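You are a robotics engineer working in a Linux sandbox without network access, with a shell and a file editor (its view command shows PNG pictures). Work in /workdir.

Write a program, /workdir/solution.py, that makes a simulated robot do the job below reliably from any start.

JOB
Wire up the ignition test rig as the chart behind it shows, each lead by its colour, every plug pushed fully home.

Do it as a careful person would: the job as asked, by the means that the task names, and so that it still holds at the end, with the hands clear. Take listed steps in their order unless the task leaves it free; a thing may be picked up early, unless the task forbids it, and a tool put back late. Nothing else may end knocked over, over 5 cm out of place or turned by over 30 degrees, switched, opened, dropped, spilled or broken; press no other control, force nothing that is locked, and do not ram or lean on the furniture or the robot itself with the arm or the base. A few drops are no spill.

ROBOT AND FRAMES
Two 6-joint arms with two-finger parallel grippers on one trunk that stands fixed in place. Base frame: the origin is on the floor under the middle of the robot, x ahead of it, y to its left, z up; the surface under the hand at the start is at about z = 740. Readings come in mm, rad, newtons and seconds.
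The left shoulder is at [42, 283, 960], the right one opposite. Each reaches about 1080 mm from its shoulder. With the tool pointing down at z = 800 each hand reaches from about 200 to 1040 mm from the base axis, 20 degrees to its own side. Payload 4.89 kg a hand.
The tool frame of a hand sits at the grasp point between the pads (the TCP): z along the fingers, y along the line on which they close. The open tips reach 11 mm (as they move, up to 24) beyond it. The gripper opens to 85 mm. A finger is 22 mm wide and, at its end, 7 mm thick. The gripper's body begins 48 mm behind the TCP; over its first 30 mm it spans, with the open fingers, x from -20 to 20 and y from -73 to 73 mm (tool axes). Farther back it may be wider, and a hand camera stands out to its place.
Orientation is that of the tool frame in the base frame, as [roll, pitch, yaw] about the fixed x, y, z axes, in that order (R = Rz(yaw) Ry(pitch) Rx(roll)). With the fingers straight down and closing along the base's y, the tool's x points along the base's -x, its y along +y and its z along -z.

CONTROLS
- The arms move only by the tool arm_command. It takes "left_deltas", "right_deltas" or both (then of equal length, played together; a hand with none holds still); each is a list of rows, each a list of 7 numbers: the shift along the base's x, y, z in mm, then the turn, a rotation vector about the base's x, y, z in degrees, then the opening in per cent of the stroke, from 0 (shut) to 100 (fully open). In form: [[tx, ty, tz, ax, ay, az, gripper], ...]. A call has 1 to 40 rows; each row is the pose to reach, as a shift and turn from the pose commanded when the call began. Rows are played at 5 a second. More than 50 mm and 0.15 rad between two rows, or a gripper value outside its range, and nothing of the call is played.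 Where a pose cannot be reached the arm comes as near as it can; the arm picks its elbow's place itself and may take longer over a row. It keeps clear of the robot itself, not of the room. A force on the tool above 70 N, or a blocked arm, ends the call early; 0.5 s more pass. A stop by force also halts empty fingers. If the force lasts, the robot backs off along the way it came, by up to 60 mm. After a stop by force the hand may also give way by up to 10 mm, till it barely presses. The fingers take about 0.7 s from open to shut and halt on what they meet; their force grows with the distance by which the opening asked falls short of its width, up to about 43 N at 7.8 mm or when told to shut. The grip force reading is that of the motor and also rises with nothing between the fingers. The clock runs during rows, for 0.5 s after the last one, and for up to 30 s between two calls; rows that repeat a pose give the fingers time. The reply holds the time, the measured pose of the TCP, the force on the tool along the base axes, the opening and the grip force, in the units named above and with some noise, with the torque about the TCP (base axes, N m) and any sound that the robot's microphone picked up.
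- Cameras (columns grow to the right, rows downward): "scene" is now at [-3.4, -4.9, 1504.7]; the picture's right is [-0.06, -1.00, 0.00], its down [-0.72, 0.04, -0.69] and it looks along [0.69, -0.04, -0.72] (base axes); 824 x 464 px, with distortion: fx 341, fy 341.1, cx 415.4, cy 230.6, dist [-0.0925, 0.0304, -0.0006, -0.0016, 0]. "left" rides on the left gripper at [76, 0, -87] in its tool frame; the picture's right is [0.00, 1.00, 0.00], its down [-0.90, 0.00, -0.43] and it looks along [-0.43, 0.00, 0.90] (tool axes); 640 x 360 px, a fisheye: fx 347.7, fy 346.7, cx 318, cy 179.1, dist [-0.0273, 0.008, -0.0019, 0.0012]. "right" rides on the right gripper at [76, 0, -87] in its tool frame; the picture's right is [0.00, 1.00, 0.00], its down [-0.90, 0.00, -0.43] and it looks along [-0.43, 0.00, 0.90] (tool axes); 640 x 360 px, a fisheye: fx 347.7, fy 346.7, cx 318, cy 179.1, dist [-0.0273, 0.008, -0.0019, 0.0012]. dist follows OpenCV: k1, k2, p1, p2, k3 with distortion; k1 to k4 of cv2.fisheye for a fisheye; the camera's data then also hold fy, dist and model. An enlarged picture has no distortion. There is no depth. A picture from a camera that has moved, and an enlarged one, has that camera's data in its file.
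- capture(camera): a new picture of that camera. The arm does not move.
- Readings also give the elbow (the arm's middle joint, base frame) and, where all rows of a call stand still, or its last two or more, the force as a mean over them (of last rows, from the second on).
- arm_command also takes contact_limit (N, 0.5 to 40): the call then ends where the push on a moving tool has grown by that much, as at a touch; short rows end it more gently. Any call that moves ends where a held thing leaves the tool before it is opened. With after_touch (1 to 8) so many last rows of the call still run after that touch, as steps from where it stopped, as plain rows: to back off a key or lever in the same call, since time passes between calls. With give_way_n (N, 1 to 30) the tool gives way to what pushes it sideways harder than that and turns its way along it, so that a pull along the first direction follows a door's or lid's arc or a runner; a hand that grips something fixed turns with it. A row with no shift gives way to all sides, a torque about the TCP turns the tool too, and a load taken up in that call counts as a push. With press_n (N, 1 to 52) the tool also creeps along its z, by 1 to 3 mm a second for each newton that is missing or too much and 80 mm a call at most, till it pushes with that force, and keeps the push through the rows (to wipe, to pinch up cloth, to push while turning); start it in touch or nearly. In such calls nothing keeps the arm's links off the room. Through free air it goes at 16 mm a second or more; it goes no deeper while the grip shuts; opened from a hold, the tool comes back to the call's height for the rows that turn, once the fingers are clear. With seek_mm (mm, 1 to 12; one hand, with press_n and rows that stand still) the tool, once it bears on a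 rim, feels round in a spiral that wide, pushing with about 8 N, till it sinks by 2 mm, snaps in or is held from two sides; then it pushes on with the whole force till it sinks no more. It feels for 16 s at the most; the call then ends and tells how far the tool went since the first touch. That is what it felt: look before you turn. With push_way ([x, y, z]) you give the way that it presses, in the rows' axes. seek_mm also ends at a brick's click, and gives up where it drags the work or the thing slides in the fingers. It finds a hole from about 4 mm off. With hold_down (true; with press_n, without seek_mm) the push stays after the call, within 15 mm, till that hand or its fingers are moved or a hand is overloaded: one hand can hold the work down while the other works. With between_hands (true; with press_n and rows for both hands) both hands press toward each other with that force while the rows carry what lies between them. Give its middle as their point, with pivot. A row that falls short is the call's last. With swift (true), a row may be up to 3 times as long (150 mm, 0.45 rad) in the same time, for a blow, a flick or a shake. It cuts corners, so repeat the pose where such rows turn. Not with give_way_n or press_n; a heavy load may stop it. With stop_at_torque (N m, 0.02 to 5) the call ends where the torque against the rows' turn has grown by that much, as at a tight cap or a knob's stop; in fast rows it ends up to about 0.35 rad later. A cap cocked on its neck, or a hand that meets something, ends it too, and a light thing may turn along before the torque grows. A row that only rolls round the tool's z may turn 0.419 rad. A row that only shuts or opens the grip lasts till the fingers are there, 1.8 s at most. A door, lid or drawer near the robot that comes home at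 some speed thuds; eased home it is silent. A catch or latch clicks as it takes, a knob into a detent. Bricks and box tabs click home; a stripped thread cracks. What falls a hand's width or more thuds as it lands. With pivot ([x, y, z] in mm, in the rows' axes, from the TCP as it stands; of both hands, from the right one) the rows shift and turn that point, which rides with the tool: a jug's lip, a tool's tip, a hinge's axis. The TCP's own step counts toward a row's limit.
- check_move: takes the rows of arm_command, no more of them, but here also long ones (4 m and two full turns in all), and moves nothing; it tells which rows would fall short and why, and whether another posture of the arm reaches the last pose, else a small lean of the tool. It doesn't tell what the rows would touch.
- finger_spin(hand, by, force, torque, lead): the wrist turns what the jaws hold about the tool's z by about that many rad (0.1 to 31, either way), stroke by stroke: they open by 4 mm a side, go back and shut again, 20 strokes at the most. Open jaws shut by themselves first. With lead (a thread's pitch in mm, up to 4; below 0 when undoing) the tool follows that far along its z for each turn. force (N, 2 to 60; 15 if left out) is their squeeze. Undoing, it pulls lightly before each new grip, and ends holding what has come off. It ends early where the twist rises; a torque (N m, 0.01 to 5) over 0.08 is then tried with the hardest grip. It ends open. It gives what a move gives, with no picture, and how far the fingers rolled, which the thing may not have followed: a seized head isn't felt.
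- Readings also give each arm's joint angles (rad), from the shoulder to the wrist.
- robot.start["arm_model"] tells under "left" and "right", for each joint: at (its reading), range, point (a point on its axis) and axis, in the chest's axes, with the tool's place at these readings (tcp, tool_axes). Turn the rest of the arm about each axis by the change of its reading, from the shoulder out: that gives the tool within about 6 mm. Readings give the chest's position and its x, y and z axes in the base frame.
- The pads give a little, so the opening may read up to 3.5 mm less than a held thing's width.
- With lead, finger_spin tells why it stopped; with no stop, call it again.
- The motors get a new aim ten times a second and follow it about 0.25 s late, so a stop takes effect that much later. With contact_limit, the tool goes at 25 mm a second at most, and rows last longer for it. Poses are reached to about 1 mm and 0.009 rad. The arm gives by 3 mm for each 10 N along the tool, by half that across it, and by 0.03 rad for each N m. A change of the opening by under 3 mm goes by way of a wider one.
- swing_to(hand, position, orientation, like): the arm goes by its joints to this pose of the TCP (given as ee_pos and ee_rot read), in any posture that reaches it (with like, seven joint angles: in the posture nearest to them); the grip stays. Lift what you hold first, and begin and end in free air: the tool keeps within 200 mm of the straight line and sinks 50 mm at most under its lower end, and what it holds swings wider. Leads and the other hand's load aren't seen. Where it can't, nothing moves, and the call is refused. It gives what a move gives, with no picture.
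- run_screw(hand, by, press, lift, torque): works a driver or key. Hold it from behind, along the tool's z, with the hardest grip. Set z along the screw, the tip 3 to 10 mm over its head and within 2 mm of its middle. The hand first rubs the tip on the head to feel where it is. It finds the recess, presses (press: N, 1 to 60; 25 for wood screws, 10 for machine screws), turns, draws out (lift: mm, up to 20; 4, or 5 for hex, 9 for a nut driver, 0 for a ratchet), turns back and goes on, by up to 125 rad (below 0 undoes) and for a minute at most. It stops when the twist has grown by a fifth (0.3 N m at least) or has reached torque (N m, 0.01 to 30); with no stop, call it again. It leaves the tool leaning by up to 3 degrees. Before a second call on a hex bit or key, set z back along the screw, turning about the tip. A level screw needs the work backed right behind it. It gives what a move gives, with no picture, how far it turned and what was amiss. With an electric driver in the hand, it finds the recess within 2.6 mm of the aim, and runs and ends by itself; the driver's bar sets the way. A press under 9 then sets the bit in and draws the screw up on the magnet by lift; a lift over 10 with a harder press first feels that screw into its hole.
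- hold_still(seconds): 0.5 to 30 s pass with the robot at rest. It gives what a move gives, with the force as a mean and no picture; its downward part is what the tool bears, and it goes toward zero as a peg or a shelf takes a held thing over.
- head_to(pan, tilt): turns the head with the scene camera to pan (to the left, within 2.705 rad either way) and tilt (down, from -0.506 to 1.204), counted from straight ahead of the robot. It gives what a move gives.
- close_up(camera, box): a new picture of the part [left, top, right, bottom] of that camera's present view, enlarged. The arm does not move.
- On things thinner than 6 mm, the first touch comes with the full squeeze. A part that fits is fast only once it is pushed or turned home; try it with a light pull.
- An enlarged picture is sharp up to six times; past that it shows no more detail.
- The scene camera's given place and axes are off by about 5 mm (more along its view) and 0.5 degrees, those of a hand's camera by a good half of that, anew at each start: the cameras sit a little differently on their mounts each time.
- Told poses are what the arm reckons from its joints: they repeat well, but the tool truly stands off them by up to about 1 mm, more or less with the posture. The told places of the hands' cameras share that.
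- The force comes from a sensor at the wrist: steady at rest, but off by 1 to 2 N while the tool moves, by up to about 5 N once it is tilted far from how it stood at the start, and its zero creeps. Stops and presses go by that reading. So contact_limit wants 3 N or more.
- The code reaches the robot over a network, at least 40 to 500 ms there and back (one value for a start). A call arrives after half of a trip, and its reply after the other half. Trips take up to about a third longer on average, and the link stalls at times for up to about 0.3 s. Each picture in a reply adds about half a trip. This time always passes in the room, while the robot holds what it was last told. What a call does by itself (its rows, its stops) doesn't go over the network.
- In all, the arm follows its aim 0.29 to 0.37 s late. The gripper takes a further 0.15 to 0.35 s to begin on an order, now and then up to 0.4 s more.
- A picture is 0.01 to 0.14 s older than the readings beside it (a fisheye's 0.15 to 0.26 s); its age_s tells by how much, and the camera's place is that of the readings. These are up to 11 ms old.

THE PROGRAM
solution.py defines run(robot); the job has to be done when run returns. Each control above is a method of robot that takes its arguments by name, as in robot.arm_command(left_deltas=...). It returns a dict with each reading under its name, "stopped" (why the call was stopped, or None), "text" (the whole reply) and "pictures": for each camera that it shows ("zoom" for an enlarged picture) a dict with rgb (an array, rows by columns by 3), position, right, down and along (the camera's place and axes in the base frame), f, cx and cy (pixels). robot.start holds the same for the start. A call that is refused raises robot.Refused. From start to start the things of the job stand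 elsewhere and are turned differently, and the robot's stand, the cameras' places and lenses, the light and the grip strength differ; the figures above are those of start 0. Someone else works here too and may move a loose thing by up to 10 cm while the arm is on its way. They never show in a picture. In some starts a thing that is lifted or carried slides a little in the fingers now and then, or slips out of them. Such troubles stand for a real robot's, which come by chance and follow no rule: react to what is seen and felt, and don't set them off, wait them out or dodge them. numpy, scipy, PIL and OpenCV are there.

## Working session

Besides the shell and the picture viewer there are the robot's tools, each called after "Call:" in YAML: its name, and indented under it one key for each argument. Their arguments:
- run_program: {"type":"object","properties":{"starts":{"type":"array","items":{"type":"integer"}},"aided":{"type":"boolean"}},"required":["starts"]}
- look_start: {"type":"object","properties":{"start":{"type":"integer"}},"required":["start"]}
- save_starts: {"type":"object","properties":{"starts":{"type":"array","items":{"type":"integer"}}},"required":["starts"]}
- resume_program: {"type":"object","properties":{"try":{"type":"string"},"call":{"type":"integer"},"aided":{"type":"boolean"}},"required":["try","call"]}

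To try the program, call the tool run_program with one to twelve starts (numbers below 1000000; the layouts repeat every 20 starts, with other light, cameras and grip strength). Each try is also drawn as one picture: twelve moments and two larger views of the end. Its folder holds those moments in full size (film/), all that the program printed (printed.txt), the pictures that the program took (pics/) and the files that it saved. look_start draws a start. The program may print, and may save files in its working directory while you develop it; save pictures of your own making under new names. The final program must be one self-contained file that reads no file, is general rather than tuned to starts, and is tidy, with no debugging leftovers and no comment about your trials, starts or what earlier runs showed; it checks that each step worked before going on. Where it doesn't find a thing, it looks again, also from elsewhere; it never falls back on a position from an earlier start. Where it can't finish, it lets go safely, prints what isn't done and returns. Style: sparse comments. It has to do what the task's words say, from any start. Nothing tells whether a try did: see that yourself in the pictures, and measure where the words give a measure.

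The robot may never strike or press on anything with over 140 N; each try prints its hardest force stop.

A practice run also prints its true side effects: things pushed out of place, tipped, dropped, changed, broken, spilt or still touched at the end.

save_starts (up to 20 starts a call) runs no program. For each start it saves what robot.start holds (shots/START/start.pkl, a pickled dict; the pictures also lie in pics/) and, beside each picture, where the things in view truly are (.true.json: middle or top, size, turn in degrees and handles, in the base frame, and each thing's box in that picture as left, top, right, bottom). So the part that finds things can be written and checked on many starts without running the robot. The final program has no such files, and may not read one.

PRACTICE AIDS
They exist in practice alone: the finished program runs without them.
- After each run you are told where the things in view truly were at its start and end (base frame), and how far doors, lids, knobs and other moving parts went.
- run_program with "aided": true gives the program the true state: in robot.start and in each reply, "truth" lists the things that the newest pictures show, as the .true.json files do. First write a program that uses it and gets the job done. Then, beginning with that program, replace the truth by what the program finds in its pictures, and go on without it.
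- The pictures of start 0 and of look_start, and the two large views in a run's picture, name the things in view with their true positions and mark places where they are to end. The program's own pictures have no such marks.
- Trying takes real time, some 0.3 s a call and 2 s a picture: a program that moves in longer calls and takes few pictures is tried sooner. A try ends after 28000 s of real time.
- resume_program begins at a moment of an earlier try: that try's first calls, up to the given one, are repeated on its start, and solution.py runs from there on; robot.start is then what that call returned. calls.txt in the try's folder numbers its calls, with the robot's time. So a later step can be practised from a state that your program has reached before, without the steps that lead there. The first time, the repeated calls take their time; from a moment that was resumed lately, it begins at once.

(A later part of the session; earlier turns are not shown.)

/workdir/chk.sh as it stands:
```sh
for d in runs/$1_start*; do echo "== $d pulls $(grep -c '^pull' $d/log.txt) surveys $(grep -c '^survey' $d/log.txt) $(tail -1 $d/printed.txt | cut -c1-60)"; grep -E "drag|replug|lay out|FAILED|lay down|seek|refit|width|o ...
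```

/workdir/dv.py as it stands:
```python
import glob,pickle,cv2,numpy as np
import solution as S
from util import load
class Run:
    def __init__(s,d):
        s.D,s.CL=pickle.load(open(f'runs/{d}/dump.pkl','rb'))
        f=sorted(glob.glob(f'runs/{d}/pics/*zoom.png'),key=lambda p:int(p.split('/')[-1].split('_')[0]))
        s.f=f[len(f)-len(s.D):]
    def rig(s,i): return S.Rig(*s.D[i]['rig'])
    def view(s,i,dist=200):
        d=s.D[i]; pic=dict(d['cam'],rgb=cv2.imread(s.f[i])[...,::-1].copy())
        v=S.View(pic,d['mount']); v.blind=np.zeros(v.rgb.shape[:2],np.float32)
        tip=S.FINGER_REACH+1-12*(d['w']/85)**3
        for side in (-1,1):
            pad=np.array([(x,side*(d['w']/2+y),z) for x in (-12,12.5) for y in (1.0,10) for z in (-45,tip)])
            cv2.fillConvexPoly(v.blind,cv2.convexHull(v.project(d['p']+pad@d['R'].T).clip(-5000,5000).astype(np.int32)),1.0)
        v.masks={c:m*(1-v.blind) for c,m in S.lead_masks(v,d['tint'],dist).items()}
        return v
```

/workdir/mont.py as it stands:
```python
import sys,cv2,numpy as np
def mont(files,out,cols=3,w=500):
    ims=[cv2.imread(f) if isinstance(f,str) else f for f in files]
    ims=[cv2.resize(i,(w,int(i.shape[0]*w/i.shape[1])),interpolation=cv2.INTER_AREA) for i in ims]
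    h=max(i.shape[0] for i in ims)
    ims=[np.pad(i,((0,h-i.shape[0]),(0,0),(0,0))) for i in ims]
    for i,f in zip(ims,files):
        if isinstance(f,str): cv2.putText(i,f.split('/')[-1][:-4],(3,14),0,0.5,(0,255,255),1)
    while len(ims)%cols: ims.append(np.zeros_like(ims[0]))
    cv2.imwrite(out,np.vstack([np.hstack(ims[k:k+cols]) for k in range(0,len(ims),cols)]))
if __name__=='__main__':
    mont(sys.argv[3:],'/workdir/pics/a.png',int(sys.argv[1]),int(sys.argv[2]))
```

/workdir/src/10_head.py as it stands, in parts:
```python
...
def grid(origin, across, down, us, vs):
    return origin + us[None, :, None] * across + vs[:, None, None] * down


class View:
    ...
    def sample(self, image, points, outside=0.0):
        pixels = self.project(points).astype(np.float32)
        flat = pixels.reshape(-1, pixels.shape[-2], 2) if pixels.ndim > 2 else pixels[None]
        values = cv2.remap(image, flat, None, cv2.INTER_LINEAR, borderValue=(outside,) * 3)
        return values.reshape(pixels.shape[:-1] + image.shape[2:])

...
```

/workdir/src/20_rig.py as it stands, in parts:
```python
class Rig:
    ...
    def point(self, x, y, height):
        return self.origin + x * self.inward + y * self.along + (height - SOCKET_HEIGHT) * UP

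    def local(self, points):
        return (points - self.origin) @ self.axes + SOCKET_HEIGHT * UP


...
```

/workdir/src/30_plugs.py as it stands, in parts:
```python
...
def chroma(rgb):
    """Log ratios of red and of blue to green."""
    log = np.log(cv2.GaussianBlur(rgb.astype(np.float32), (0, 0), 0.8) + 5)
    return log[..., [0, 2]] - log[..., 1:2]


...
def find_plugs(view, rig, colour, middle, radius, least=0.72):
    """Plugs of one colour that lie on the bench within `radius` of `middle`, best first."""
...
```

Call:
run_program:
  starts: [60,61,63,68,70,66,52,53,55,56,57,59]

```text
start 60: the program ran to its end; ended at 512 s after 266 calls; force stops 0; side effects: none; picture: runs/010_start60/film.png
truly, at the start (base frame, mm): red lead middle [639.0, 76.0, 744.0]; red plug middle [729.0, 153.0, 746.0], turned -65.0 degrees; red plug middle [756.0, 103.0, 746.0], turned -63.0 degrees; blue lead middle [628.0, 307.0, 743.0]; blue plug middle [746.0, 274.0, 746.0], turned -125.0 degrees; blue plug middle [714.0, 228.0, 746.0], turned -125.0 degrees; green lead middle [596.0, 46.0, 743.0]; green plug middle [714.0, 28.0, 747.0], turned -112.0 degrees; green plug middle [692.0, -24.0, 746.0], turned -112.0 degrees; yellow lead middle [637.0, -291.0, 743.0]; yellow plug middle [732.0, -220.0, 746.0], turned -67.0 degrees; yellow plug middle [754.0, -271.0, 746.0], turned -67.0 degrees; white lead middle [637.0, -109.0, 743.0]; white plug middle [754.0, -90.0, 746.0], turned -94.0 degrees; white plug middle [750.0, -145.0, 746.0], turned -94.0 degrees; round magnet middle [700.0, -388.0, 754.0], turned 90.0 degrees
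truly, at the end (base frame, mm): red lead middle [690.0, 136.0, 765.0]; red plug middle [799.0, 225.0, 785.0], turned -90.0 degrees; red plug middle [799.0, 45.0, 785.0], turned -89.0 degrees; blue lead middle [687.0, 123.0, 762.0]; blue plug middle [799.0, 185.0, 785.0], turned -90.0 degrees; blue plug middle [799.0, 85.0, 785.0], turned -90.0 degrees; green lead middle [691.0, 57.0, 762.0]; green plug middle [799.0, 145.0, 785.0], turned -90.0 degrees; green plug middle [799.0, -35.0, 785.0], turned -90.0 degrees; yellow lead middle [697.0, -109.0, 768.0]; yellow plug middle [799.0, 5.0, 785.0], turned -90.0 degrees; yellow plug middle [799.0, -225.0, 785.0], turned -90.0 degrees; white lead middle [686.0, -109.0, 762.0]; white plug middle [799.0, -75.0, 785.0], turned -90.0 degrees; white plug middle [799.0, -145.0, 785.0], turned -90.0 degrees; black grommet middle [625.0, 393.0, 760.0], turned 90.0 degrees
All ten plugs are home.

start 61: the program ran to its end; ended at 494 s after 268 calls; force stops 0; side effects: none; picture: runs/010_start61/film.png
truly, at the start (base frame, mm): red lead middle [543.0, 205.0, 744.0]; red plug middle [671.0, 230.0, 746.0], turned -88.0 degrees; red plug middle [647.0, 174.0, 746.0], turned -89.0 degrees; blue lead middle [593.0, 397.0, 743.0]; blue plug middle [711.0, 419.0, 746.0], turned -93.0 degrees; blue plug middle [708.0, 363.0, 746.0], turned -93.0 degrees; green lead middle [536.0, 121.0, 745.0]; green plug middle [659.0, 139.0, 746.0], turned -93.0 degrees; green plug middle [643.0, 79.0, 746.0], turned -97.0 degrees; yellow lead middle [591.0, -141.0, 743.0]; yellow plug middle [709.0, -154.0, 746.0], turned -110.0 degrees; yellow plug middle [690.0, -207.0, 746.0], turned -110.0 degrees; white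 lead middle [574.0, 31.0, 743.0]; white plug middle [692.0, 14.0, 746.0], turned -110.0 degrees; white plug middle [671.0, -38.0, 746.0], turned -114.0 degrees; black grommet middle [575.0, 493.0, 760.0], turned 90.0 degrees
truly, at the end (base frame, mm): red lead middle [640.0, 233.0, 766.0]; red plug middle [749.0, 325.0, 785.0], turned -90.0 degrees; red plug middle [749.0, 145.0, 785.0], turned -90.0 degrees; blue lead middle [636.0, 233.0, 761.0]; blue plug middle [749.0, 285.0, 785.0], turned -90.0 degrees; blue plug middle [749.0, 185.0, 785.0], turned -90.0 degrees; green lead middle [641.0, 155.0, 763.0]; green plug middle [749.0, 245.0, 785.0], turned -89.0 degrees; green plug middle [749.0, 65.0, 785.0], turned -90.0 degrees; yellow lead middle [647.0, -9.0, 767.0]; yellow plug middle [749.0, 105.0, 785.0], turned -90.0 degrees; yellow plug middle [749.0, -125.0, 785.0], turned -90.0 degrees; white lead middle [636.0, -8.0, 761.0]; white plug middle [749.0, 25.0, 785.0], turned -90.0 degrees; white plug middle [749.0, -45.0, 785.0], turned -90.0 degrees; black grommet middle [575.0, 493.0, 760.0], turned 90.0 degrees
All ten plugs are home.

start 63: the program ran to its end; ended at 538 s after 280 calls; force stops 0; side effects: none; picture: runs/010_start63/film.png
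truly, at the start (base frame, mm): red lead middle [674.0, 207.0, 744.0]; red plug middle [796.0, 263.0, 746.0], turned -78.0 degrees; red plug middle [774.0, 203.0, 746.0], turned -73.0 degrees; blue lead middle [680.0, 402.0, 743.0]; blue plug middle [794.0, 365.0, 746.0], turned -123.0 degrees; blue plug middle [763.0, 318.0, 746.0], turned -123.0 degrees; green lead middle [679.0, 110.0, 744.0]; green plug middle [799.0, 117.0, 746.0], turned -99.0 degrees; green plug middle [787.0, 63.0, 746.0], turned -102.0 degrees; yellow lead middle [601.0, -113.0, 743.0]; yellow plug middle [719.0, -85.0, 746.0], turned -85.0 degrees; yellow plug middle [715.0, -139.0, 746.0], turned -94.0 degrees; white lead middle [671.0, -7.0, 743.0]; white plug middle [777.0, 21.0, 746.0], turned -88.0 degrees; white plug middle [796.0, -29.0, 746.0], turned -92.0 degrees; black grommet middle [675.0, 493.0, 760.0], turned 90.0 degrees
truly, at the end (base frame, mm): red lead middle [740.0, 237.0, 766.0]; red plug middle [849.0, 325.0, 785.0], turned -90.0 degrees; red plug middle [849.0, 145.0, 785.0], turned -90.0 degrees; blue lead middle [737.0, 230.0, 762.0]; blue plug middle [849.0, 285.0, 785.0], turned -90.0 degrees; blue plug middle [849.0, 185.0, 785.0], turned -90.0 degrees; green lead middle [741.0, 153.0, 763.0]; green plug middle [849.0, 245.0, 785.0], turned -90.0 degrees; green plug middle [849.0, 65.0, 785.0], turned -90.0 degrees; yellow lead middle [747.0, -10.0, 767.0]; yellow plug middle [849.0, 105.0, 785.0], turned -90.0 degrees; yellow plug middle [849.0, -125.0, 785.0], turned -90.0 degrees; white lead middle [736.0, -7.0, 762.0]; white plug middle [849.0, 25.0, 785.0], turned -90.0 degrees; white plug middle [849.0, -45.0, 785.0], turned -90.0 degrees; black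 grommet middle [675.0, 493.0, 760.0], turned 90.0 degrees
All ten plugs are home.

start 68: the program ran to its end; ended at 473 s after 287 calls; force stops 0; side effects: none; picture: runs/010_start68/film.png
truly, at the start (base frame, mm): red lead middle [528.0, 106.0, 743.0]; red plug middle [641.0, 143.0, 746.0], turned -85.0 degrees; red plug middle [646.0, 87.0, 746.0], turned -85.0 degrees; blue lead middle [499.0, 265.0, 743.0]; blue plug middle [618.0, 254.0, 746.0], turned -109.0 degrees; blue plug middle [600.0, 201.0, 746.0], turned -109.0 degrees; green lead middle [565.0, -26.0, 744.0]; green plug middle [685.0, -5.0, 746.0], turned -93.0 degrees; green plug middle [673.0, -51.0, 746.0], turned -89.0 degrees; yellow lead middle [538.0, -234.0, 743.0]; yellow plug middle [652.0, -199.0, 746.0], turned -86.0 degrees; yellow plug middle [655.0, -254.0, 746.0], turned -86.0 degrees; white lead middle [595.0, -114.0, 744.0]; white plug middle [711.0, -101.0, 746.0], turned -100.0 degrees; white plug middle [707.0, -156.0, 746.0], turned -95.0 degrees; brown oil seal middle [625.0, 397.0, 755.0], turned 90.0 degrees
truly, at the end (base frame, mm): red lead middle [642.0, 124.0, 765.0]; red plug middle [749.0, 225.0, 785.0], turned -90.0 degrees; red plug middle [749.0, 45.0, 785.0], turned -90.0 degrees; blue lead middle [636.0, 134.0, 761.0]; blue plug middle [749.0, 185.0, 785.0], turned -90.0 degrees; blue plug middle [749.0, 85.0, 785.0], turned -90.0 degrees; green lead middle [642.0, 49.0, 762.0]; green plug middle [749.0, 145.0, 785.0], turned -90.0 degrees; green plug middle [749.0, -35.0, 785.0], turned -91.0 degrees; yellow lead middle [647.0, -109.0, 767.0]; yellow plug middle [749.0, 5.0, 785.0], turned -90.0 degrees; yellow plug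 middle [749.0, -225.0, 785.0], turned -90.0 degrees; white lead middle [644.0, -86.0, 763.0]; white plug middle [749.0, -75.0, 785.0], turned -90.0 degrees; white plug middle [749.0, -145.0, 785.0], turned -90.0 degrees; black grommet middle [575.0, 393.0, 760.0], turned 90.0 degrees
All ten plugs are home.

start 70: the program ran to its end; ended at 458 s after 263 calls; force stops 0; side effects: none; picture: runs/010_start70/film.png
truly, at the start (base frame, mm): red lead middle [610.0, 141.0, 743.0]; red plug middle [726.0, 165.0, 746.0], turned -92.0 degrees; red plug middle [724.0, 109.0, 746.0], turned -92.0 degrees; blue lead middle [534.0, 249.0, 743.0]; blue plug middle [645.0, 293.0, 746.0], turned -82.0 degrees; blue plug middle [652.0, 237.0, 746.0], turned -82.0 degrees; green lead middle [638.0, 19.0, 743.0]; green plug middle [752.0, 55.0, 746.0], turned -86.0 degrees; green plug middle [756.0, 0.0, 746.0], turned -86.0 degrees; yellow lead middle [616.0, -185.0, 744.0]; yellow plug middle [734.0, -176.0, 747.0], turned -100.0 degrees; yellow plug middle [727.0, -229.0, 746.0], turned -98.0 degrees; white lead middle [629.0, -139.0, 743.0]; white plug middle [723.0, -73.0, 746.0], turned -68.0 degrees; white plug middle [752.0, -123.0, 746.0], turned -72.0 degrees; black grommet middle [625.0, 443.0, 760.0], turned 90.0 degrees
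truly, at the end (base frame, mm): red lead middle [690.0, 183.0, 765.0]; red plug middle [799.0, 275.0, 785.0], turned -90.0 degrees; red plug middle [799.0, 95.0, 785.0], turned -90.0 degrees; blue lead middle [686.0, 183.0, 762.0]; blue plug middle [799.0, 235.0, 785.0], turned -90.0 degrees; blue plug middle [799.0, 135.0, 785.0], turned -90.0 degrees; green lead middle [692.0, 104.0, 762.0]; green plug middle [799.0, 195.0, 785.0], turned -90.0 degrees; green plug middle [799.0, 15.0, 785.0], turned -90.0 degrees; yellow lead middle [697.0, -61.0, 767.0]; yellow plug middle [799.0, 55.0, 785.0], turned -90.0 degrees; yellow plug middle [799.0, -175.0, 785.0], turned -90.0 degrees; white lead middle [686.0, -56.0, 761.0]; white plug middle [799.0, -25.0, 785.0], turned -90.0 degrees; white plug middle [799.0, -95.0, 785.0], turned -90.0 degrees; black grommet middle [625.0, 443.0, 760.0], turned 90.0 degrees
All ten plugs are home.

start 66: the program ran to its end; ended at 530 s after 258 calls; force stops 0; side effects: none; picture: runs/010_start66/film.png
truly, at the start (base frame, mm): red lead middle [496.0, 56.0, 743.0]; red plug middle [604.0, 106.0, 746.0], turned -79.0 degrees; red plug middle [614.0, 51.0, 746.0], turned -79.0 degrees; blue lead middle [473.0, 233.0, 743.0]; blue plug middle [592.0, 230.0, 746.0], turned -105.0 degrees; blue plug middle [577.0, 176.0, 746.0], turned -105.0 degrees; green lead middle [510.0, -83.0, 743.0]; green plug middle [625.0, -52.0, 746.0], turned -88.0 degrees; green plug middle [627.0, -108.0, 746.0], turned -88.0 degrees; yellow lead middle [475.0, -257.0, 743.0]; yellow plug middle [593.0, -270.0, 746.0], turned -110.0 degrees; yellow plug middle [574.0, -322.0, 746.0], turned -110.0 degrees; white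 lead middle [549.0, -251.0, 748.0]; white plug middle [634.0, -168.0, 746.0], turned -59.0 degrees; white plug middle [663.0, -216.0, 746.0], turned -59.0 degrees; round magnet middle [600.0, -438.0, 754.0], turned 90.0 degrees
truly, at the end (base frame, mm): red lead middle [590.0, 84.0, 765.0]; red plug middle [699.0, 175.0, 785.0], turned -90.0 degrees; red plug middle [699.0, -5.0, 785.0], turned -90.0 degrees; blue lead middle [586.0, 84.0, 762.0]; blue plug middle [699.0, 135.0, 785.0], turned -90.0 degrees; blue plug middle [699.0, 35.0, 785.0], turned -90.0 degrees; green lead middle [591.0, 6.0, 762.0]; green plug middle [699.0, 95.0, 785.0], turned -90.0 degrees; green plug middle [699.0, -85.0, 785.0], turned -90.0 degrees; yellow lead middle [596.0, -161.0, 770.0]; yellow plug middle [699.0, -45.0, 785.0], turned -90.0 degrees; yellow plug middle [699.0, -275.0, 785.0], turned -90.0 degrees; white lead middle [586.0, -158.0, 765.0]; white plug middle [699.0, -125.0, 785.0], turned -90.0 degrees; white plug middle [699.0, -195.0, 785.0], turned -90.0 degrees; white terminal block middle [525.0, 430.0, 760.0], turned 0.0 degrees
All ten plugs are home.

start 52: the program ran to its end; ended at 473 s after 270 calls; force stops 0; side effects: none; picture: runs/010_start52/film.png
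truly, at the start (base frame, mm): red lead middle [550.0, 226.0, 743.0]; red plug middle [666.0, 252.0, 746.0], turned -91.0 degrees; red plug middle [666.0, 196.0, 747.0], turned -92.0 degrees; blue lead middle [556.0, 338.0, 743.0]; blue plug middle [675.0, 350.0, 746.0], turned -98.0 degrees; blue plug middle [667.0, 295.0, 746.0], turned -98.0 degrees; green lead middle [586.0, 166.0, 744.0]; green plug middle [698.0, 125.0, 746.0], turned -124.0 degrees; green plug middle [667.0, 78.0, 746.0], turned -124.0 degrees; yellow lead middle [533.0, -177.0, 743.0]; yellow plug middle [626.0, -103.0, 746.0], turned -65.0 degrees; yellow plug middle [650.0, -154.0, 746.0], turned -65.0 degrees; white lead middle [535.0, 44.0, 743.0]; white plug middle [653.0, 27.0, 746.0], turned -112.0 degrees; white plug middle [632.0, -25.0, 746.0], turned -112.0 degrees; black grommet middle [575.0, 493.0, 760.0], turned 90.0 degrees
truly, at the end (base frame, mm): red lead middle [640.0, 238.0, 765.0]; red plug middle [749.0, 325.0, 785.0], turned -90.0 degrees; red plug middle [749.0, 145.0, 785.0], turned -90.0 degrees; blue lead middle [636.0, 234.0, 761.0]; blue plug middle [749.0, 285.0, 785.0], turned -90.0 degrees; blue plug middle [749.0, 185.0, 785.0], turned -90.0 degrees; green lead middle [642.0, 154.0, 761.0]; green plug middle [749.0, 245.0, 785.0], turned -90.0 degrees; green plug middle [749.0, 65.0, 785.0], turned -90.0 degrees; yellow lead middle [647.0, -11.0, 768.0]; yellow plug middle [749.0, 105.0, 785.0], turned -90.0 degrees; yellow plug middle [749.0, -125.0, 785.0], turned -90.0 degrees; white lead middle [636.0, -14.0, 762.0]; white plug middle [749.0, 25.0, 785.0], turned -90.0 degrees; white plug middle [749.0, -45.0, 785.0], turned -90.0 degrees; black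 grommet middle [575.0, 493.0, 760.0], turned 90.0 degrees
All ten plugs are home.

start 53: the program ran to its end; ended at 512 s after 272 calls; force stops 0; side effects: none; picture: runs/010_start53/film.png
truly, at the start (base frame, mm): red lead middle [549.0, 191.0, 747.0]; red plug middle [664.0, 155.0, 746.0], turned -123.0 degrees; red plug middle [634.0, 108.0, 746.0], turned -123.0 degrees; blue lead middle [458.0, 189.0, 743.0]; blue plug middle [567.0, 237.0, 746.0], turned -80.0 degrees; blue plug middle [577.0, 183.0, 746.0], turned -80.0 degrees; green lead middle [489.0, 34.0, 743.0]; green plug middle [607.0, 46.0, 746.0], turned -98.0 degrees; green plug middle [600.0, -9.0, 746.0], turned -98.0 degrees; yellow lead middle [460.0, -160.0, 743.0]; yellow plug middle [569.0, -207.0, 746.0], turned -127.0 degrees; yellow plug middle [535.0, -252.0, 746.0], turned -127.0 degrees; white lead middle [532.0, -78.0, 743.0]; white plug middle [648.0, -48.0, 746.0], turned -89.0 degrees; white plug middle [648.0, -104.0, 746.0], turned -89.0 degrees; round magnet middle [600.0, -388.0, 754.0], turned 90.0 degrees
truly, at the end (base frame, mm): red lead middle [589.0, 133.0, 767.0]; red plug middle [699.0, 225.0, 785.0], turned -90.0 degrees; red plug middle [699.0, 45.0, 785.0], turned -90.0 degrees; blue lead middle [586.0, 137.0, 762.0]; blue plug middle [699.0, 185.0, 785.0], turned -90.0 degrees; blue plug middle [699.0, 85.0, 785.0], turned -90.0 degrees; green lead middle [592.0, 57.0, 762.0]; green plug middle [699.0, 145.0, 785.0], turned -90.0 degrees; green plug middle [699.0, -35.0, 785.0], turned -90.0 degrees; yellow lead middle [597.0, -111.0, 767.0]; yellow plug middle [699.0, 5.0, 785.0], turned -90.0 degrees; yellow plug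 middle [699.0, -225.0, 785.0], turned -90.0 degrees; white lead middle [586.0, -110.0, 761.0]; white plug middle [699.0, -75.0, 785.0], turned -90.0 degrees; white plug middle [699.0, -145.0, 785.0], turned -90.0 degrees; black grommet middle [525.0, 393.0, 760.0], turned 90.0 degrees
All ten plugs are home.

start 55: the program ran to its end; ended at 542 s after 261 calls; force stops 0; side effects: none; picture: runs/010_start55/film.png
truly, at the start (base frame, mm): red lead middle [592.0, 183.0, 743.0]; red plug middle [711.0, 169.0, 746.0], turned -110.0 degrees; red plug middle [691.0, 117.0, 746.0], turned -110.0 degrees; blue lead middle [557.0, 350.0, 743.0]; blue plug middle [676.0, 352.0, 746.0], turned -103.0 degrees; blue plug middle [664.0, 297.0, 746.0], turned -103.0 degrees; green lead middle [551.0, 24.0, 743.0]; green plug middle [665.0, 60.0, 746.0], turned -87.0 degrees; green plug middle [668.0, 4.0, 746.0], turned -87.0 degrees; yellow lead middle [586.0, -137.0, 743.0]; yellow plug middle [705.0, -141.0, 746.0], turned -106.0 degrees; yellow plug middle [689.0, -195.0, 746.0], turned -106.0 degrees; white lead middle [530.0, -13.0, 745.0]; white plug middle [643.0, -46.0, 746.0], turned -119.0 degrees; white plug middle [620.0, -91.0, 746.0], turned -116.0 degrees; black grommet middle [575.0, 443.0, 760.0], turned 90.0 degrees
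truly, at the end (base frame, mm): red lead middle [640.0, 183.0, 766.0]; red plug middle [749.0, 275.0, 785.0], turned -89.0 degrees; red plug middle [749.0, 95.0, 785.0], turned -90.0 degrees; blue lead middle [636.0, 188.0, 762.0]; blue plug middle [749.0, 235.0, 785.0], turned -90.0 degrees; blue plug middle [749.0, 135.0, 785.0], turned -90.0 degrees; green lead middle [641.0, 106.0, 762.0]; green plug middle [749.0, 195.0, 785.0], turned -90.0 degrees; green plug middle [749.0, 15.0, 785.0], turned -90.0 degrees; yellow lead middle [647.0, -60.0, 767.0]; yellow plug middle [749.0, 55.0, 785.0], turned -90.0 degrees; yellow plug middle [749.0, -175.0, 785.0], turned -90.0 degrees; white lead middle [636.0, -54.0, 762.0]; white plug middle [749.0, -25.0, 785.0], turned -90.0 degrees; white plug middle [749.0, -95.0, 785.0], turned -90.0 degrees; black grommet middle [575.0, 443.0, 760.0], turned 90.0 degrees
All ten plugs are home.

start 56: the program ran to its end; ended at 513 s after 287 calls; force stops 0; side effects: none; picture: runs/010_start56/film.png
truly, at the start (base frame, mm): red lead middle [543.0, 72.0, 743.0]; red plug middle [651.0, 123.0, 746.0], turned -79.0 degrees; red plug middle [662.0, 68.0, 746.0], turned -79.0 degrees; blue lead middle [590.0, 253.0, 743.0]; blue plug middle [705.0, 223.0, 746.0], turned -118.0 degrees; blue plug middle [679.0, 174.0, 746.0], turned -118.0 degrees; green lead middle [592.0, -93.0, 744.0]; green plug middle [674.0, -6.0, 746.0], turned -57.0 degrees; green plug middle [705.0, -53.0, 746.0], turned -57.0 degrees; yellow lead middle [550.0, -301.0, 743.0]; yellow plug middle [654.0, -244.0, 746.0], turned -75.0 degrees; yellow plug middle [668.0, -298.0, 746.0], turned -75.0 degrees; white lead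 middle [547.0, -151.0, 743.0]; white plug middle [663.0, -124.0, 746.0], turned -91.0 degrees; white plug middle [662.0, -180.0, 746.0], turned -91.0 degrees; black grommet middle [575.0, 343.0, 760.0], turned 90.0 degrees
truly, at the end (base frame, mm): red lead middle [640.0, 83.0, 765.0]; red plug middle [749.0, 175.0, 785.0], turned -90.0 degrees; red plug middle [749.0, -5.0, 785.0], turned -90.0 degrees; blue lead middle [636.0, 84.0, 760.0]; blue plug middle [749.0, 135.0, 785.0], turned -90.0 degrees; blue plug middle [749.0, 35.0, 785.0], turned -90.0 degrees; green lead middle [641.0, 3.0, 762.0]; green plug middle [749.0, 95.0, 785.0], turned -90.0 degrees; green plug middle [749.0, -85.0, 785.0], turned -90.0 degrees; yellow lead middle [649.0, -160.0, 762.0]; yellow plug middle [749.0, -45.0, 785.0], turned -90.0 degrees; yellow plug middle [749.0, -275.0, 785.0], turned -90.0 degrees; white lead middle [636.0, -157.0, 762.0]; white plug middle [749.0, -125.0, 785.0], turned -90.0 degrees; white plug middle [749.0, -195.0, 785.0], turned -90.0 degrees; white terminal block middle [575.0, 430.0, 760.0], turned 0.0 degrees
All ten plugs are home.

start 57: the program ran to its end; ended at 619 s after 352 calls; force stops 0; side effects: none; picture: runs/010_start57/film.png
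truly, at the start (base frame, mm): red lead middle [572.0, 183.0, 744.0]; red plug middle [687.0, 142.0, 746.0], turned -120.0 degrees; red plug middle [653.0, 100.0, 746.0], turned -120.0 degrees; blue lead middle [570.0, 220.0, 744.0]; blue plug middle [657.0, 293.0, 746.0], turned -74.0 degrees; blue plug middle [692.0, 243.0, 746.0], turned -61.0 degrees; green lead middle [564.0, 23.0, 743.0]; green plug middle [682.0, 34.0, 746.0], turned -98.0 degrees; green plug middle [674.0, -21.0, 746.0], turned -98.0 degrees; yellow lead middle [520.0, -269.0, 743.0]; yellow plug middle [615.0, -197.0, 746.0], turned -66.0 degrees; yellow plug middle [637.0, -249.0, 746.0], turned -66.0 degrees; white lead middle [581.0, -139.0, 743.0]; white plug middle [688.0, -87.0, 746.0], turned -78.0 degrees; white plug middle [700.0, -141.0, 746.0], turned -78.0 degrees; black grommet middle [575.0, 393.0, 760.0], turned 90.0 degrees
truly, at the end (base frame, mm): red lead middle [668.0, 155.0, 769.0]; red plug middle [749.0, 225.0, 785.0], turned -90.0 degrees; red plug middle [749.0, 45.0, 785.0], turned -90.0 degrees; blue lead middle [653.0, 123.0, 774.0]; blue plug middle [749.0, 85.0, 785.0], turned -90.0 degrees; blue plug middle [749.0, 185.0, 785.0], turned -90.0 degrees; green lead middle [642.0, 56.0, 761.0]; green plug middle [749.0, 145.0, 785.0], turned -90.0 degrees; green plug middle [749.0, -35.0, 785.0], turned -90.0 degrees; yellow lead middle [647.0, -111.0, 767.0]; yellow plug middle [749.0, 5.0, 785.0], turned -90.0 degrees; yellow plug middle [749.0, -225.0, 785.0], turned -90.0 degrees; white lead middle [636.0, -107.0, 762.0]; white plug middle [749.0, -75.0, 785.0], turned -90.0 degrees; white plug middle [749.0, -145.0, 785.0], turned -90.0 degrees; black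 grommet middle [575.0, 393.0, 760.0], turned 90.0 degrees
All ten plugs are home.

start 59: the program ran to its end; ended at 523 s after 295 calls; force stops 0; side effects: none; picture: runs/010_start59/film.png
truly, at the start (base frame, mm): red lead middle [523.0, 168.0, 744.0]; red plug middle [638.0, 125.0, 747.0], turned -124.0 degrees; red plug middle [594.0, 70.0, 746.0], turned -132.0 degrees; blue lead middle [526.0, 184.0, 744.0]; blue plug middle [629.0, 236.0, 746.0], turned -81.0 degrees; blue plug middle [650.0, 177.0, 746.0], turned -77.0 degrees; green lead middle [538.0, -40.0, 745.0]; green plug middle [650.0, 3.0, 746.0], turned -85.0 degrees; green plug middle [654.0, -52.0, 746.0], turned -83.0 degrees; yellow lead middle [541.0, -305.0, 743.0]; yellow plug middle [643.0, -248.0, 746.0], turned -70.0 degrees; yellow plug middle [662.0, -300.0, 746.0], turned -70.0 degrees; white lead middle [544.0, -90.0, 743.0]; white plug middle [658.0, -123.0, 746.0], turned -119.0 degrees; white plug middle [630.0, -171.0, 746.0], turned -120.0 degrees; round magnet middle [600.0, -388.0, 754.0], turned 90.0 degrees
truly, at the end (base frame, mm): red lead middle [592.0, 134.0, 761.0]; red plug middle [699.0, 225.0, 785.0], turned -90.0 degrees; red plug middle [699.0, 45.0, 785.0], turned -90.0 degrees; blue lead middle [586.0, 137.0, 763.0]; blue plug middle [699.0, 185.0, 785.0], turned -90.0 degrees; blue plug middle [699.0, 85.0, 785.0], turned -90.0 degrees; green lead middle [592.0, 55.0, 761.0]; green plug middle [699.0, 145.0, 785.0], turned -90.0 degrees; green plug middle [699.0, -35.0, 785.0], turned -90.0 degrees; yellow lead middle [597.0, -106.0, 767.0]; yellow plug middle [699.0, 5.0, 785.0], turned -90.0 degrees; yellow plug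 middle [699.0, -225.0, 785.0], turned -90.0 degrees; white lead middle [586.0, -106.0, 762.0]; white plug middle [699.0, -75.0, 785.0], turned -90.0 degrees; white plug middle [699.0, -145.0, 785.0], turned -90.0 degrees; black grommet middle [525.0, 393.0, 760.0], turned 90.0 degrees
All ten plugs are home.
```

```bash
cd /workdir && cp solution.py sol_v4.py; bash chk.sh 010; grep -h "push" runs/010_start*/log.txt | sed 's/.*push \[//; s/\].*//' | python3 -c "
import sys,numpy as np
a=np.array([[float(x) for x in l.split()] for l in sys.stdin]); print(len(a),a.mean(0).round(2),a.std(0).round(2),np.abs(a).max(0))"; cat runs/010_start*/printed.txt | sort | uniq -c | cut -c1-200
```

```text
== runs/010_start52 pulls 2 surveys 12 All ten plugs are home.
   seek 
== runs/010_start53 pulls 2 surveys 12 All ten plugs are home.
== runs/010_start55 pulls 1 surveys 11 All ten plugs are home.
   refit 42 [-0.4  0.2 -0. ] -0.3 0.74
   off aim [-1.6 -2.   0.2] [ 0.2 -0.3 -0.2]
   refit 71 [-1.6 -1.5  0.1] 1.1 1.0
   seek 
== runs/010_start56 pulls 2 surveys 12 All ten plugs are home.
== runs/010_start57 pulls 1 surveys 17 All ten plugs are home.
   stop: row 15 (right : F [-79.8 -93.7  25.9] [-0.1  0.   0.7]
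   refit 64 [-1.9 -2.4 -0.2] 2.1 0.92
   width 16.7 [ 0.15  0.15 -0.45]
   FAILED
   width 16.7 [-0.23 -0.09 -0.2 ]
   FAILED
drag blue
   stop: row 5 (left h F w [-179.7  108.9   32.7] [1.7 1.7 0.5]
   refit 78 [-2.3 -3.2  0.3] 0.1 0.93
   width 17.3 [-0.27 -0.18 -0.18]
   FAILED
   width 17.3 [0.13 0.38 0.02]
   FAILED
drag blue
   stop: row 4 (left h F w [-182.3  113.1   33.4] [3.  1.5 0.4]
   refit 92 [-0.3 -0.2  0. ] -0.1 0.75
== runs/010_start59 pulls 1 surveys 14 All ten plugs are home.
   refit 43 [ 2.4 -7.   0.2] 9.7 1.0
   FAILED
   off aim [-1.7  0.6 -1.8] [ 0.5 -0.6  0.1]
   FAILED
drag yellow
== runs/010_start60 pulls 2 surveys 12 All ten plugs are home.
   off aim [-2.   1.5  0.5] [-0.4  0.3 -0.6]
== runs/010_start61 pulls 2 surveys 12 All ten plugs are home.
== runs/010_start63 pulls 2 surveys 12 All ten plugs are home.
== runs/010_start66 pulls 1 surveys 11 All ten plugs are home.
== runs/010_start68 pulls 1 surveys 12 All ten plugs are home.
drag white
== runs/010_start70 pulls 1 surveys 11 All ten plugs are home.
123 [ 0.07 -0.05 -0.01] [1.62 0.66 0.43] [16.1  2.7  1.8]
     12 All ten plugs are home.
```

```bash
cd /workdir && for s in 52 55; do grep -B5 -A1 seek runs/010_start$s/log.txt | cut -c1-110; sed -n 2,3p runs/010_start$s/log.txt; grep push runs/010_start$s/log.txt | cut -c9-28 | tr '\n' ' '; echo; done; grep -B6 -A8 "refit 43" runs/010_start59/log.txt | cut -c1-130; grep -B5 -A3 "FAILED" runs/010_start59/log.txt | tail -9 | cut -c1-130; python3 - <<'EOF'
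from dv import *
from mont import mont
ims=[]
r=Run('010_start57')
for i in [i for i,e in enumerate(r.D) if e['p'][2]>980][6:15]:
    v=r.view(i,360); rig=r.rig(i)
    P=S.grid(rig.point(0,0,0),-rig.along,-rig.inward,np.arange(-330,70,0.8),np.arange(-40,360,0.8))
    im=v.sample(v.rgb,P)[...,::-1].copy(); cv2.putText(im,f'{i+1}',(3,480),0,1.0,(0,255,255),2); ims.append(im)
ims+= [r.view(i).rgb[...,::-1].copy() for i in (63,77)]
r=Run('010_start59'); ims+= [r.view(i).rgb[...,::-1].copy() for i in (38,41,42,43)]
mont(ims,'pics/a.png',5,390)
EOF
```

```text
   push [ 1.4 -0.3 -0.5] [-2.   0.4 -0.9] True 12.9
survey 68 [('r', -227, 75, -78)]
job red 2 left 0.0 pic 68
   fit red [-227.    76.2    6.3] -76.3 -3.2 0.99
   push [-16.1  -0.2  -0. ] [-3.2  0.3 -0.9] False 11.8
   seek time_s: 452.1 left_ee_pos: [741.6, 145.3, 803.5] left_ee_rot: [-3.133, 0.078, 3.142] left_wrist_force:
   push [ 1.1 -0.3 -1.3] [-1.1  0.  -0.7] False 11.8
calib 6 39 [0.39, 1.13, -6.94, 0.37, 0.12, -0.36, 760.81, 105.54, 785.55, 0.38, 0.06] 0.24
calib 6 38 [1.1, 2.05, 0.12, 0.2, -0.04, 0.29, 760.39, 104.67, 785.43, -0.14, 0.19] 0.29
[ 1.  -0.1  0.3] [-0 [-0.7 -0.5  0.5] [-1 [-0.3 -0.5 -0.2] [-1 [ 0.1 -0.3  0.2] [-1 [ 0.5 -0.1 -0.5] [-0 [ 0.4 -0.3 -0.4] [-2 [ 1.5 -0.   0.3] [-0 [-0.6 -0.4  0.3] [-1 [ 1.4 -0.3 -0.5] [-2 [-16.1  -0.2  -0. ]  [ 1.1 -0.3 -1.3] [-1 
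survey 67 [('r', -244, 168, 90)]
job red A left 0.0 pic 67
   fit red [-244.5  169.7    6.2] 87.3 -3.2 0.99
   refit 71 [-1.6 -1.5  0.1] 1.1 1.0
   push [-2.7 -1.9 -1.1] [ 2.3 -2.7  0.6] False 12.1
   seek time_s: 517.3 left_ee_pos: [741.2, 274.8, 806.7] left_ee_rot: [-3.141, 0.07, -3.117] left_wrist_force:
   push [ 3.1 -2.7  1.8] [-1.4  0.2  0.4] False 12.1
calib 6 40 [1.83, 2.49, 1.67, -0.38, -0.38, 0.13, 758.4, 57.63, 785.76, 0.08, -0.01] 0.22
calib 6 37 [1.53, 1.85, -4.4, -0.05, -0.22, -0.04, 759.07, 56.05, 785.06, -0.01, 0.08] 0.24
[ 0.3 -1.5 -0.1] [-1 [-0.2 -1.8 -0.3] [-0 [ 0.5 -1.3  0.3] [-0 [ 1.2 -1.6  0.5] [-0 [ 0.3 -0.2 -1. ] [-3 [-0.9 -0.7  0.1] [-2 [ 0.2 -0.3  0. ] [-2 [-0.1 -0.4  0. ] [-1 [ 0.7 -1.5  0.3] [-0 [-2.7 -1.9 -1.1] [ 2 [ 3.1 -2.7  1.8] [-1 
   fit red [-252.2   75.7    5.8] 10.4 -0.6 1.0
   push [ 0.  -0.1 -0. ] [-1.9 -0.7 -0.1] True 12.9
survey 38 [('r', -228, 141, 78), ('b', -251, 149, 30), ('b', -314, 183, 36), ('y', -181, -352, 0), ('y', -73, -253, 18)]
job red A left 1.3 pic 38
   fit red [-228.7  140.     7. ] 78.5 -2.0 1.0
   grasp {'cost': 0.9, 'start': 40.0, 'shift': 0.0, 'turn': 0.0, 'opening': 24.0, 'lean': 6.0, 'leave': 40.0, 'yaw': 78.5}
   refit 43 [ 2.4 -7.   0.2] 9.7 1.0
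   push [ 0.4 -0.2  0.8] [-2.  -0.3  3.5] True 11.8
survey 46 [('b', -313, 183, 36), ('b', -262, 106, 30), ('y', -180, -352, 0), ('y', -74, -253, 18)]
job yellow K right 1.56 pic 46
   FAILED
survey 50 [('b', -312, 186, 42), ('b', -260, 105, 30), ('y', -70, -253, 18), ('y', -53, -306, 18)]
job blue B left 0.68 pic 50
   fit blue [-312.9  186.9    6.7] 37.7 0.1 1.0
   push [0.8 0.2 0.1] [-1.1 -0.3  0. ] True 12.9
   grasp {'cost': 0.6, 'start': 20.0, 'shift': 0.0, 'turn': 0.0, 'opening': 24.0, 'lean': 6.0, 'leave': 20.0, 'yaw': -79.0}
   push [ 0.2 -0.4 -1.4] [-0.4 -1.  -0.6] True 12.9
   off aim [-1.7  0.6 -1.8] [ 0.5 -0.6  0.1]
survey 65 [('y', -192, -353, -168), ('y', -73, -253, 18)]
job yellow K right 2.55 pic 65
   FAILED
survey 69 [('y', -69, -253, 18), ('y', -52, -306, 18)]
drag yellow
   stop: stopped in row 11 (right : the force on the tool changed by as much as [-154.2 -271.5   24. ] [ 0.2 -0.2  1. ]
```

View /workdir/pics/a.png

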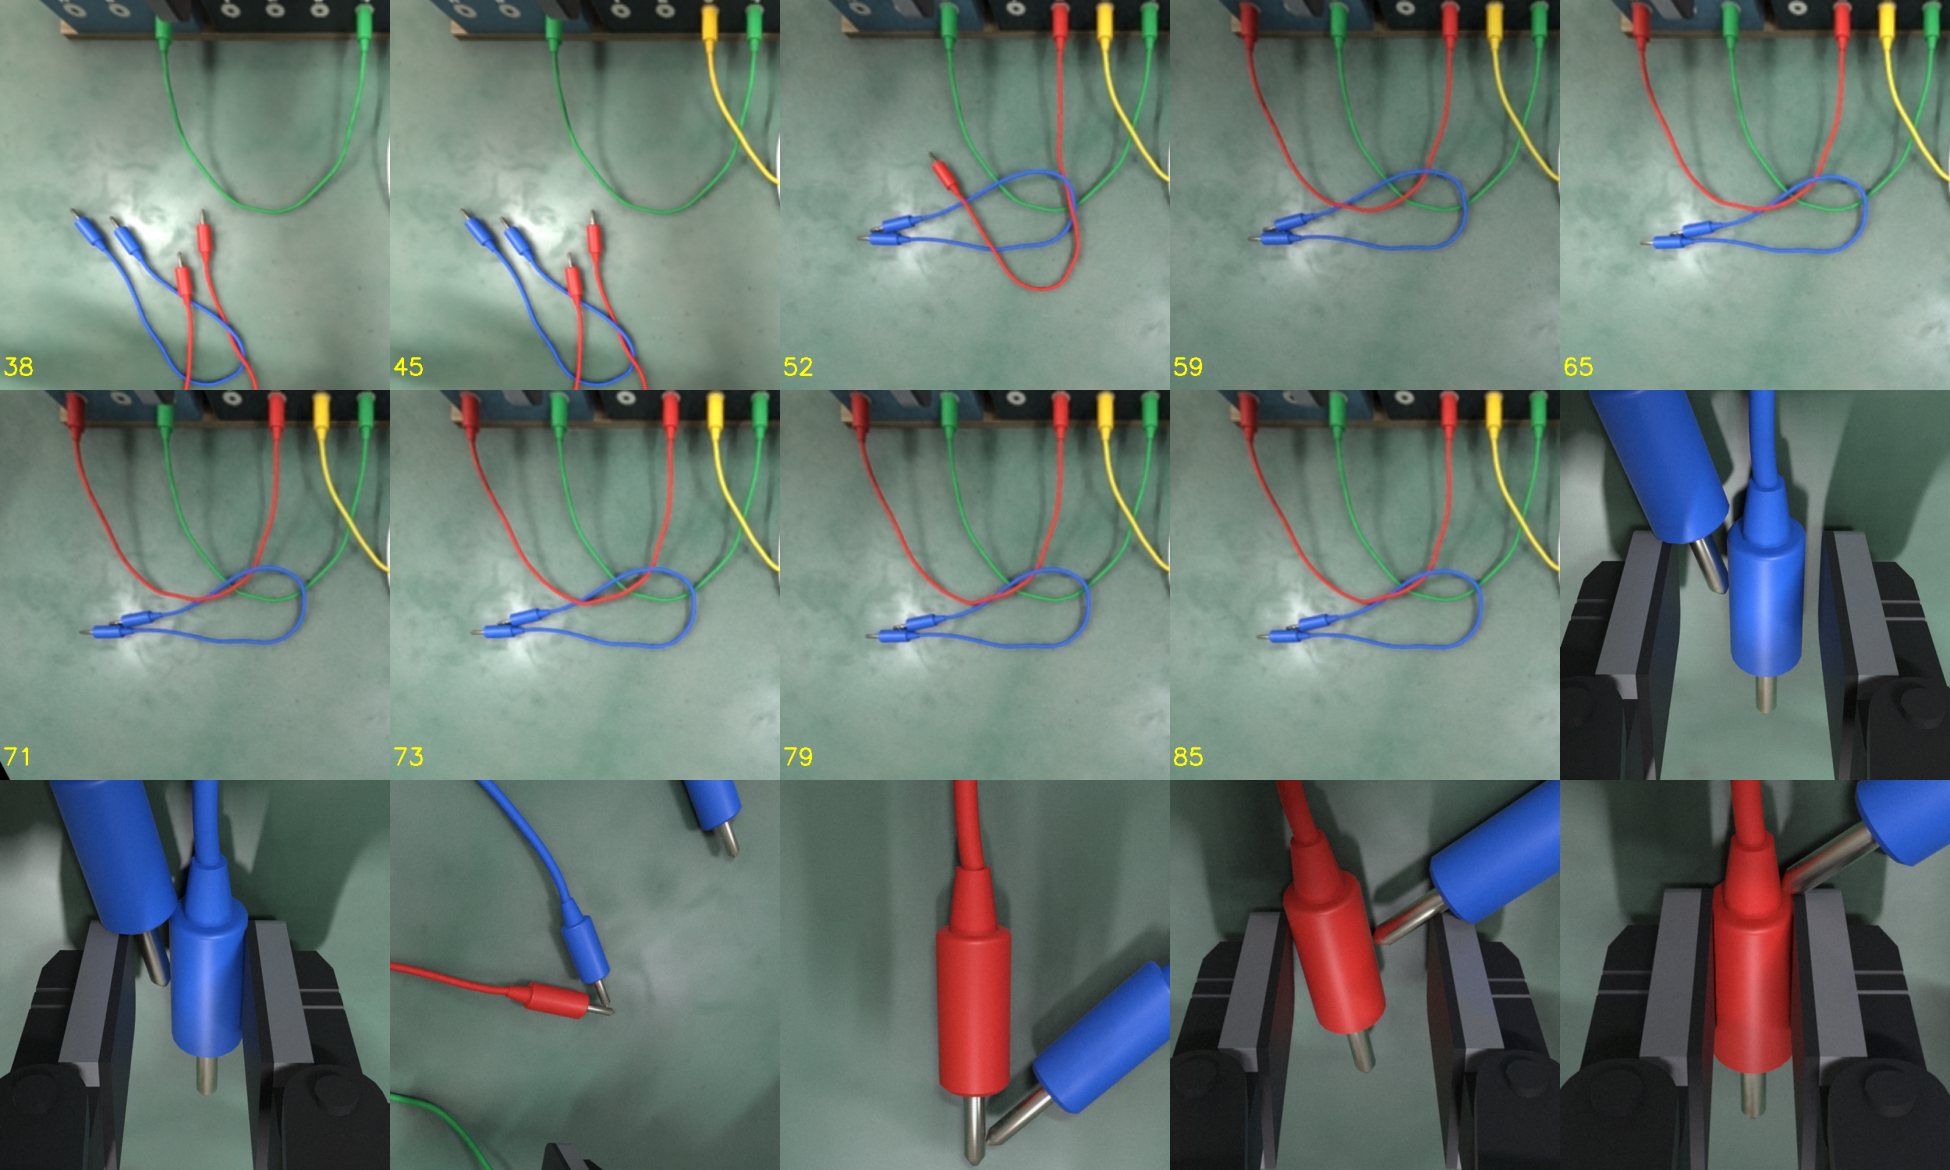

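```bash
cd /workdir && python3 - <<'EOF'
import glob,re,numpy as np
R=[]
for f in sorted(glob.glob('runs/010_start*/log.txt')+glob.glob('runs/009_start*/log.txt')):
    z=None
    for l in open(f):
        if l.startswith(('job','replug')): z=None
        m=re.match(r'\s+fit \w+ \[(.*)\] (\S+) (\S+)',l)
        if m: z=float(m.group(1).split()[2]); pitch=float(m.group(3)); yaw=float(m.group(2))
        m=re.match(r'\s+push \[(.*?)\]',l)
        if m and z is not None:
            d=[float(x) for x in m.group(1).split()]
            if d[0]>-2.5: R.append((z,pitch,d[2],yaw,d[1]))
R=np.array(R)
for lo,hi in [(-20,-4),(-4,-2.5),(-2.5,-1),(-1,1),(1,2.5),(2.5,4),(4,20)]:
    q=R[(R[:,1]>=lo)&(R[:,1]<hi)]
    if len(q): print(lo,hi,len(q),'dz %.2f sd %.2f'%(q[:,2].mean(),q[:,2].std()),'z %.1f'%q[:,0].mean(), q[:,[0,1,2,3]].tolist() if len(q)<7 else '')
from dv import *
from mont import mont
r=Run('010_start59'); ims=[]
for i in (37,64):
    v=r.view(i,360); rig=r.rig(i)
    print([(rig.local(p.middle)[:2].round().tolist(),round(float(p.score),2)) for p in S.find_plugs(v,rig,'yellow',rig.point(-150,0,0),460,0.5)])
    P=S.grid(rig.point(0,0,0),-rig.along,-rig.inward,np.arange(150,450,0.6),np.arange(-20,280,0.6))
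    ims+=[v.sample(v.rgb,P)[...,::-1].copy(), cv2.cvtColor(np.uint8(255*v.sample(v.masks['yellow'],P)),cv2.COLOR_GRAY2BGR)]
    a,b=np.moveaxis(S.chroma(v.rgb)-r.D[i]['tint'],-1,0)
    for pt in [(-181,-352,6),(-73,-253,6),(-53,-306,6),(-150,-380,15)]:
        q=rig.point(*pt)[None]; print(pt,v.sample(a,q).round(2),v.sample(b,q).round(2))
mont(ims,'pics/a.png',4,480)
EOF
```

```text
-20 -4 7 dz 0.03 sd 0.50 z 7.6 
-4 -2.5 9 dz -0.07 sd 0.91 z 6.1 
-2.5 -1 20 dz 0.01 sd 0.32 z 6.8 
-1 1 106 dz 0.01 sd 0.36 z 6.4 
1 2.5 7 dz -0.29 sd 0.18 z 6.1 
4 20 1 dz -1.10 sd 0.00 z 7.5 [[7.5, 5.4, -1.1, -129.7]]
[([-181.0, -353.0], 0.85), ([-74.0, -254.0], 0.85), ([-56.0, -306.0], 0.83), ([-116.0, -268.0], 0.67), ([-130.0, -327.0], 0.61), ([-194.0, -263.0], 0.56), ([-239.0, -317.0], 0.53)]
(-181, -352, 6) [0.42] [-0.82]
(-73, -253, 6) [0.45] [-1.05]
(-53, -306, 6) [0.45] [-0.99]
(-150, -380, 15) [0.37] [-0.16]
[([-192.0, -353.0], 0.85), ([-74.0, -254.0], 0.82), ([-57.0, -304.0], 0.76), ([-128.0, -326.0], 0.62), ([-177.0, -262.0], 0.6), ([-239.0, -317.0], 0.51)]
(-181, -352, 6) [0.42] [-0.85]
(-73, -253, 6) [0.44] [-1.08]
(-53, -306, 6) [0.43] [-1.02]
(-150, -380, 15) [0.37] [-0.15]
```

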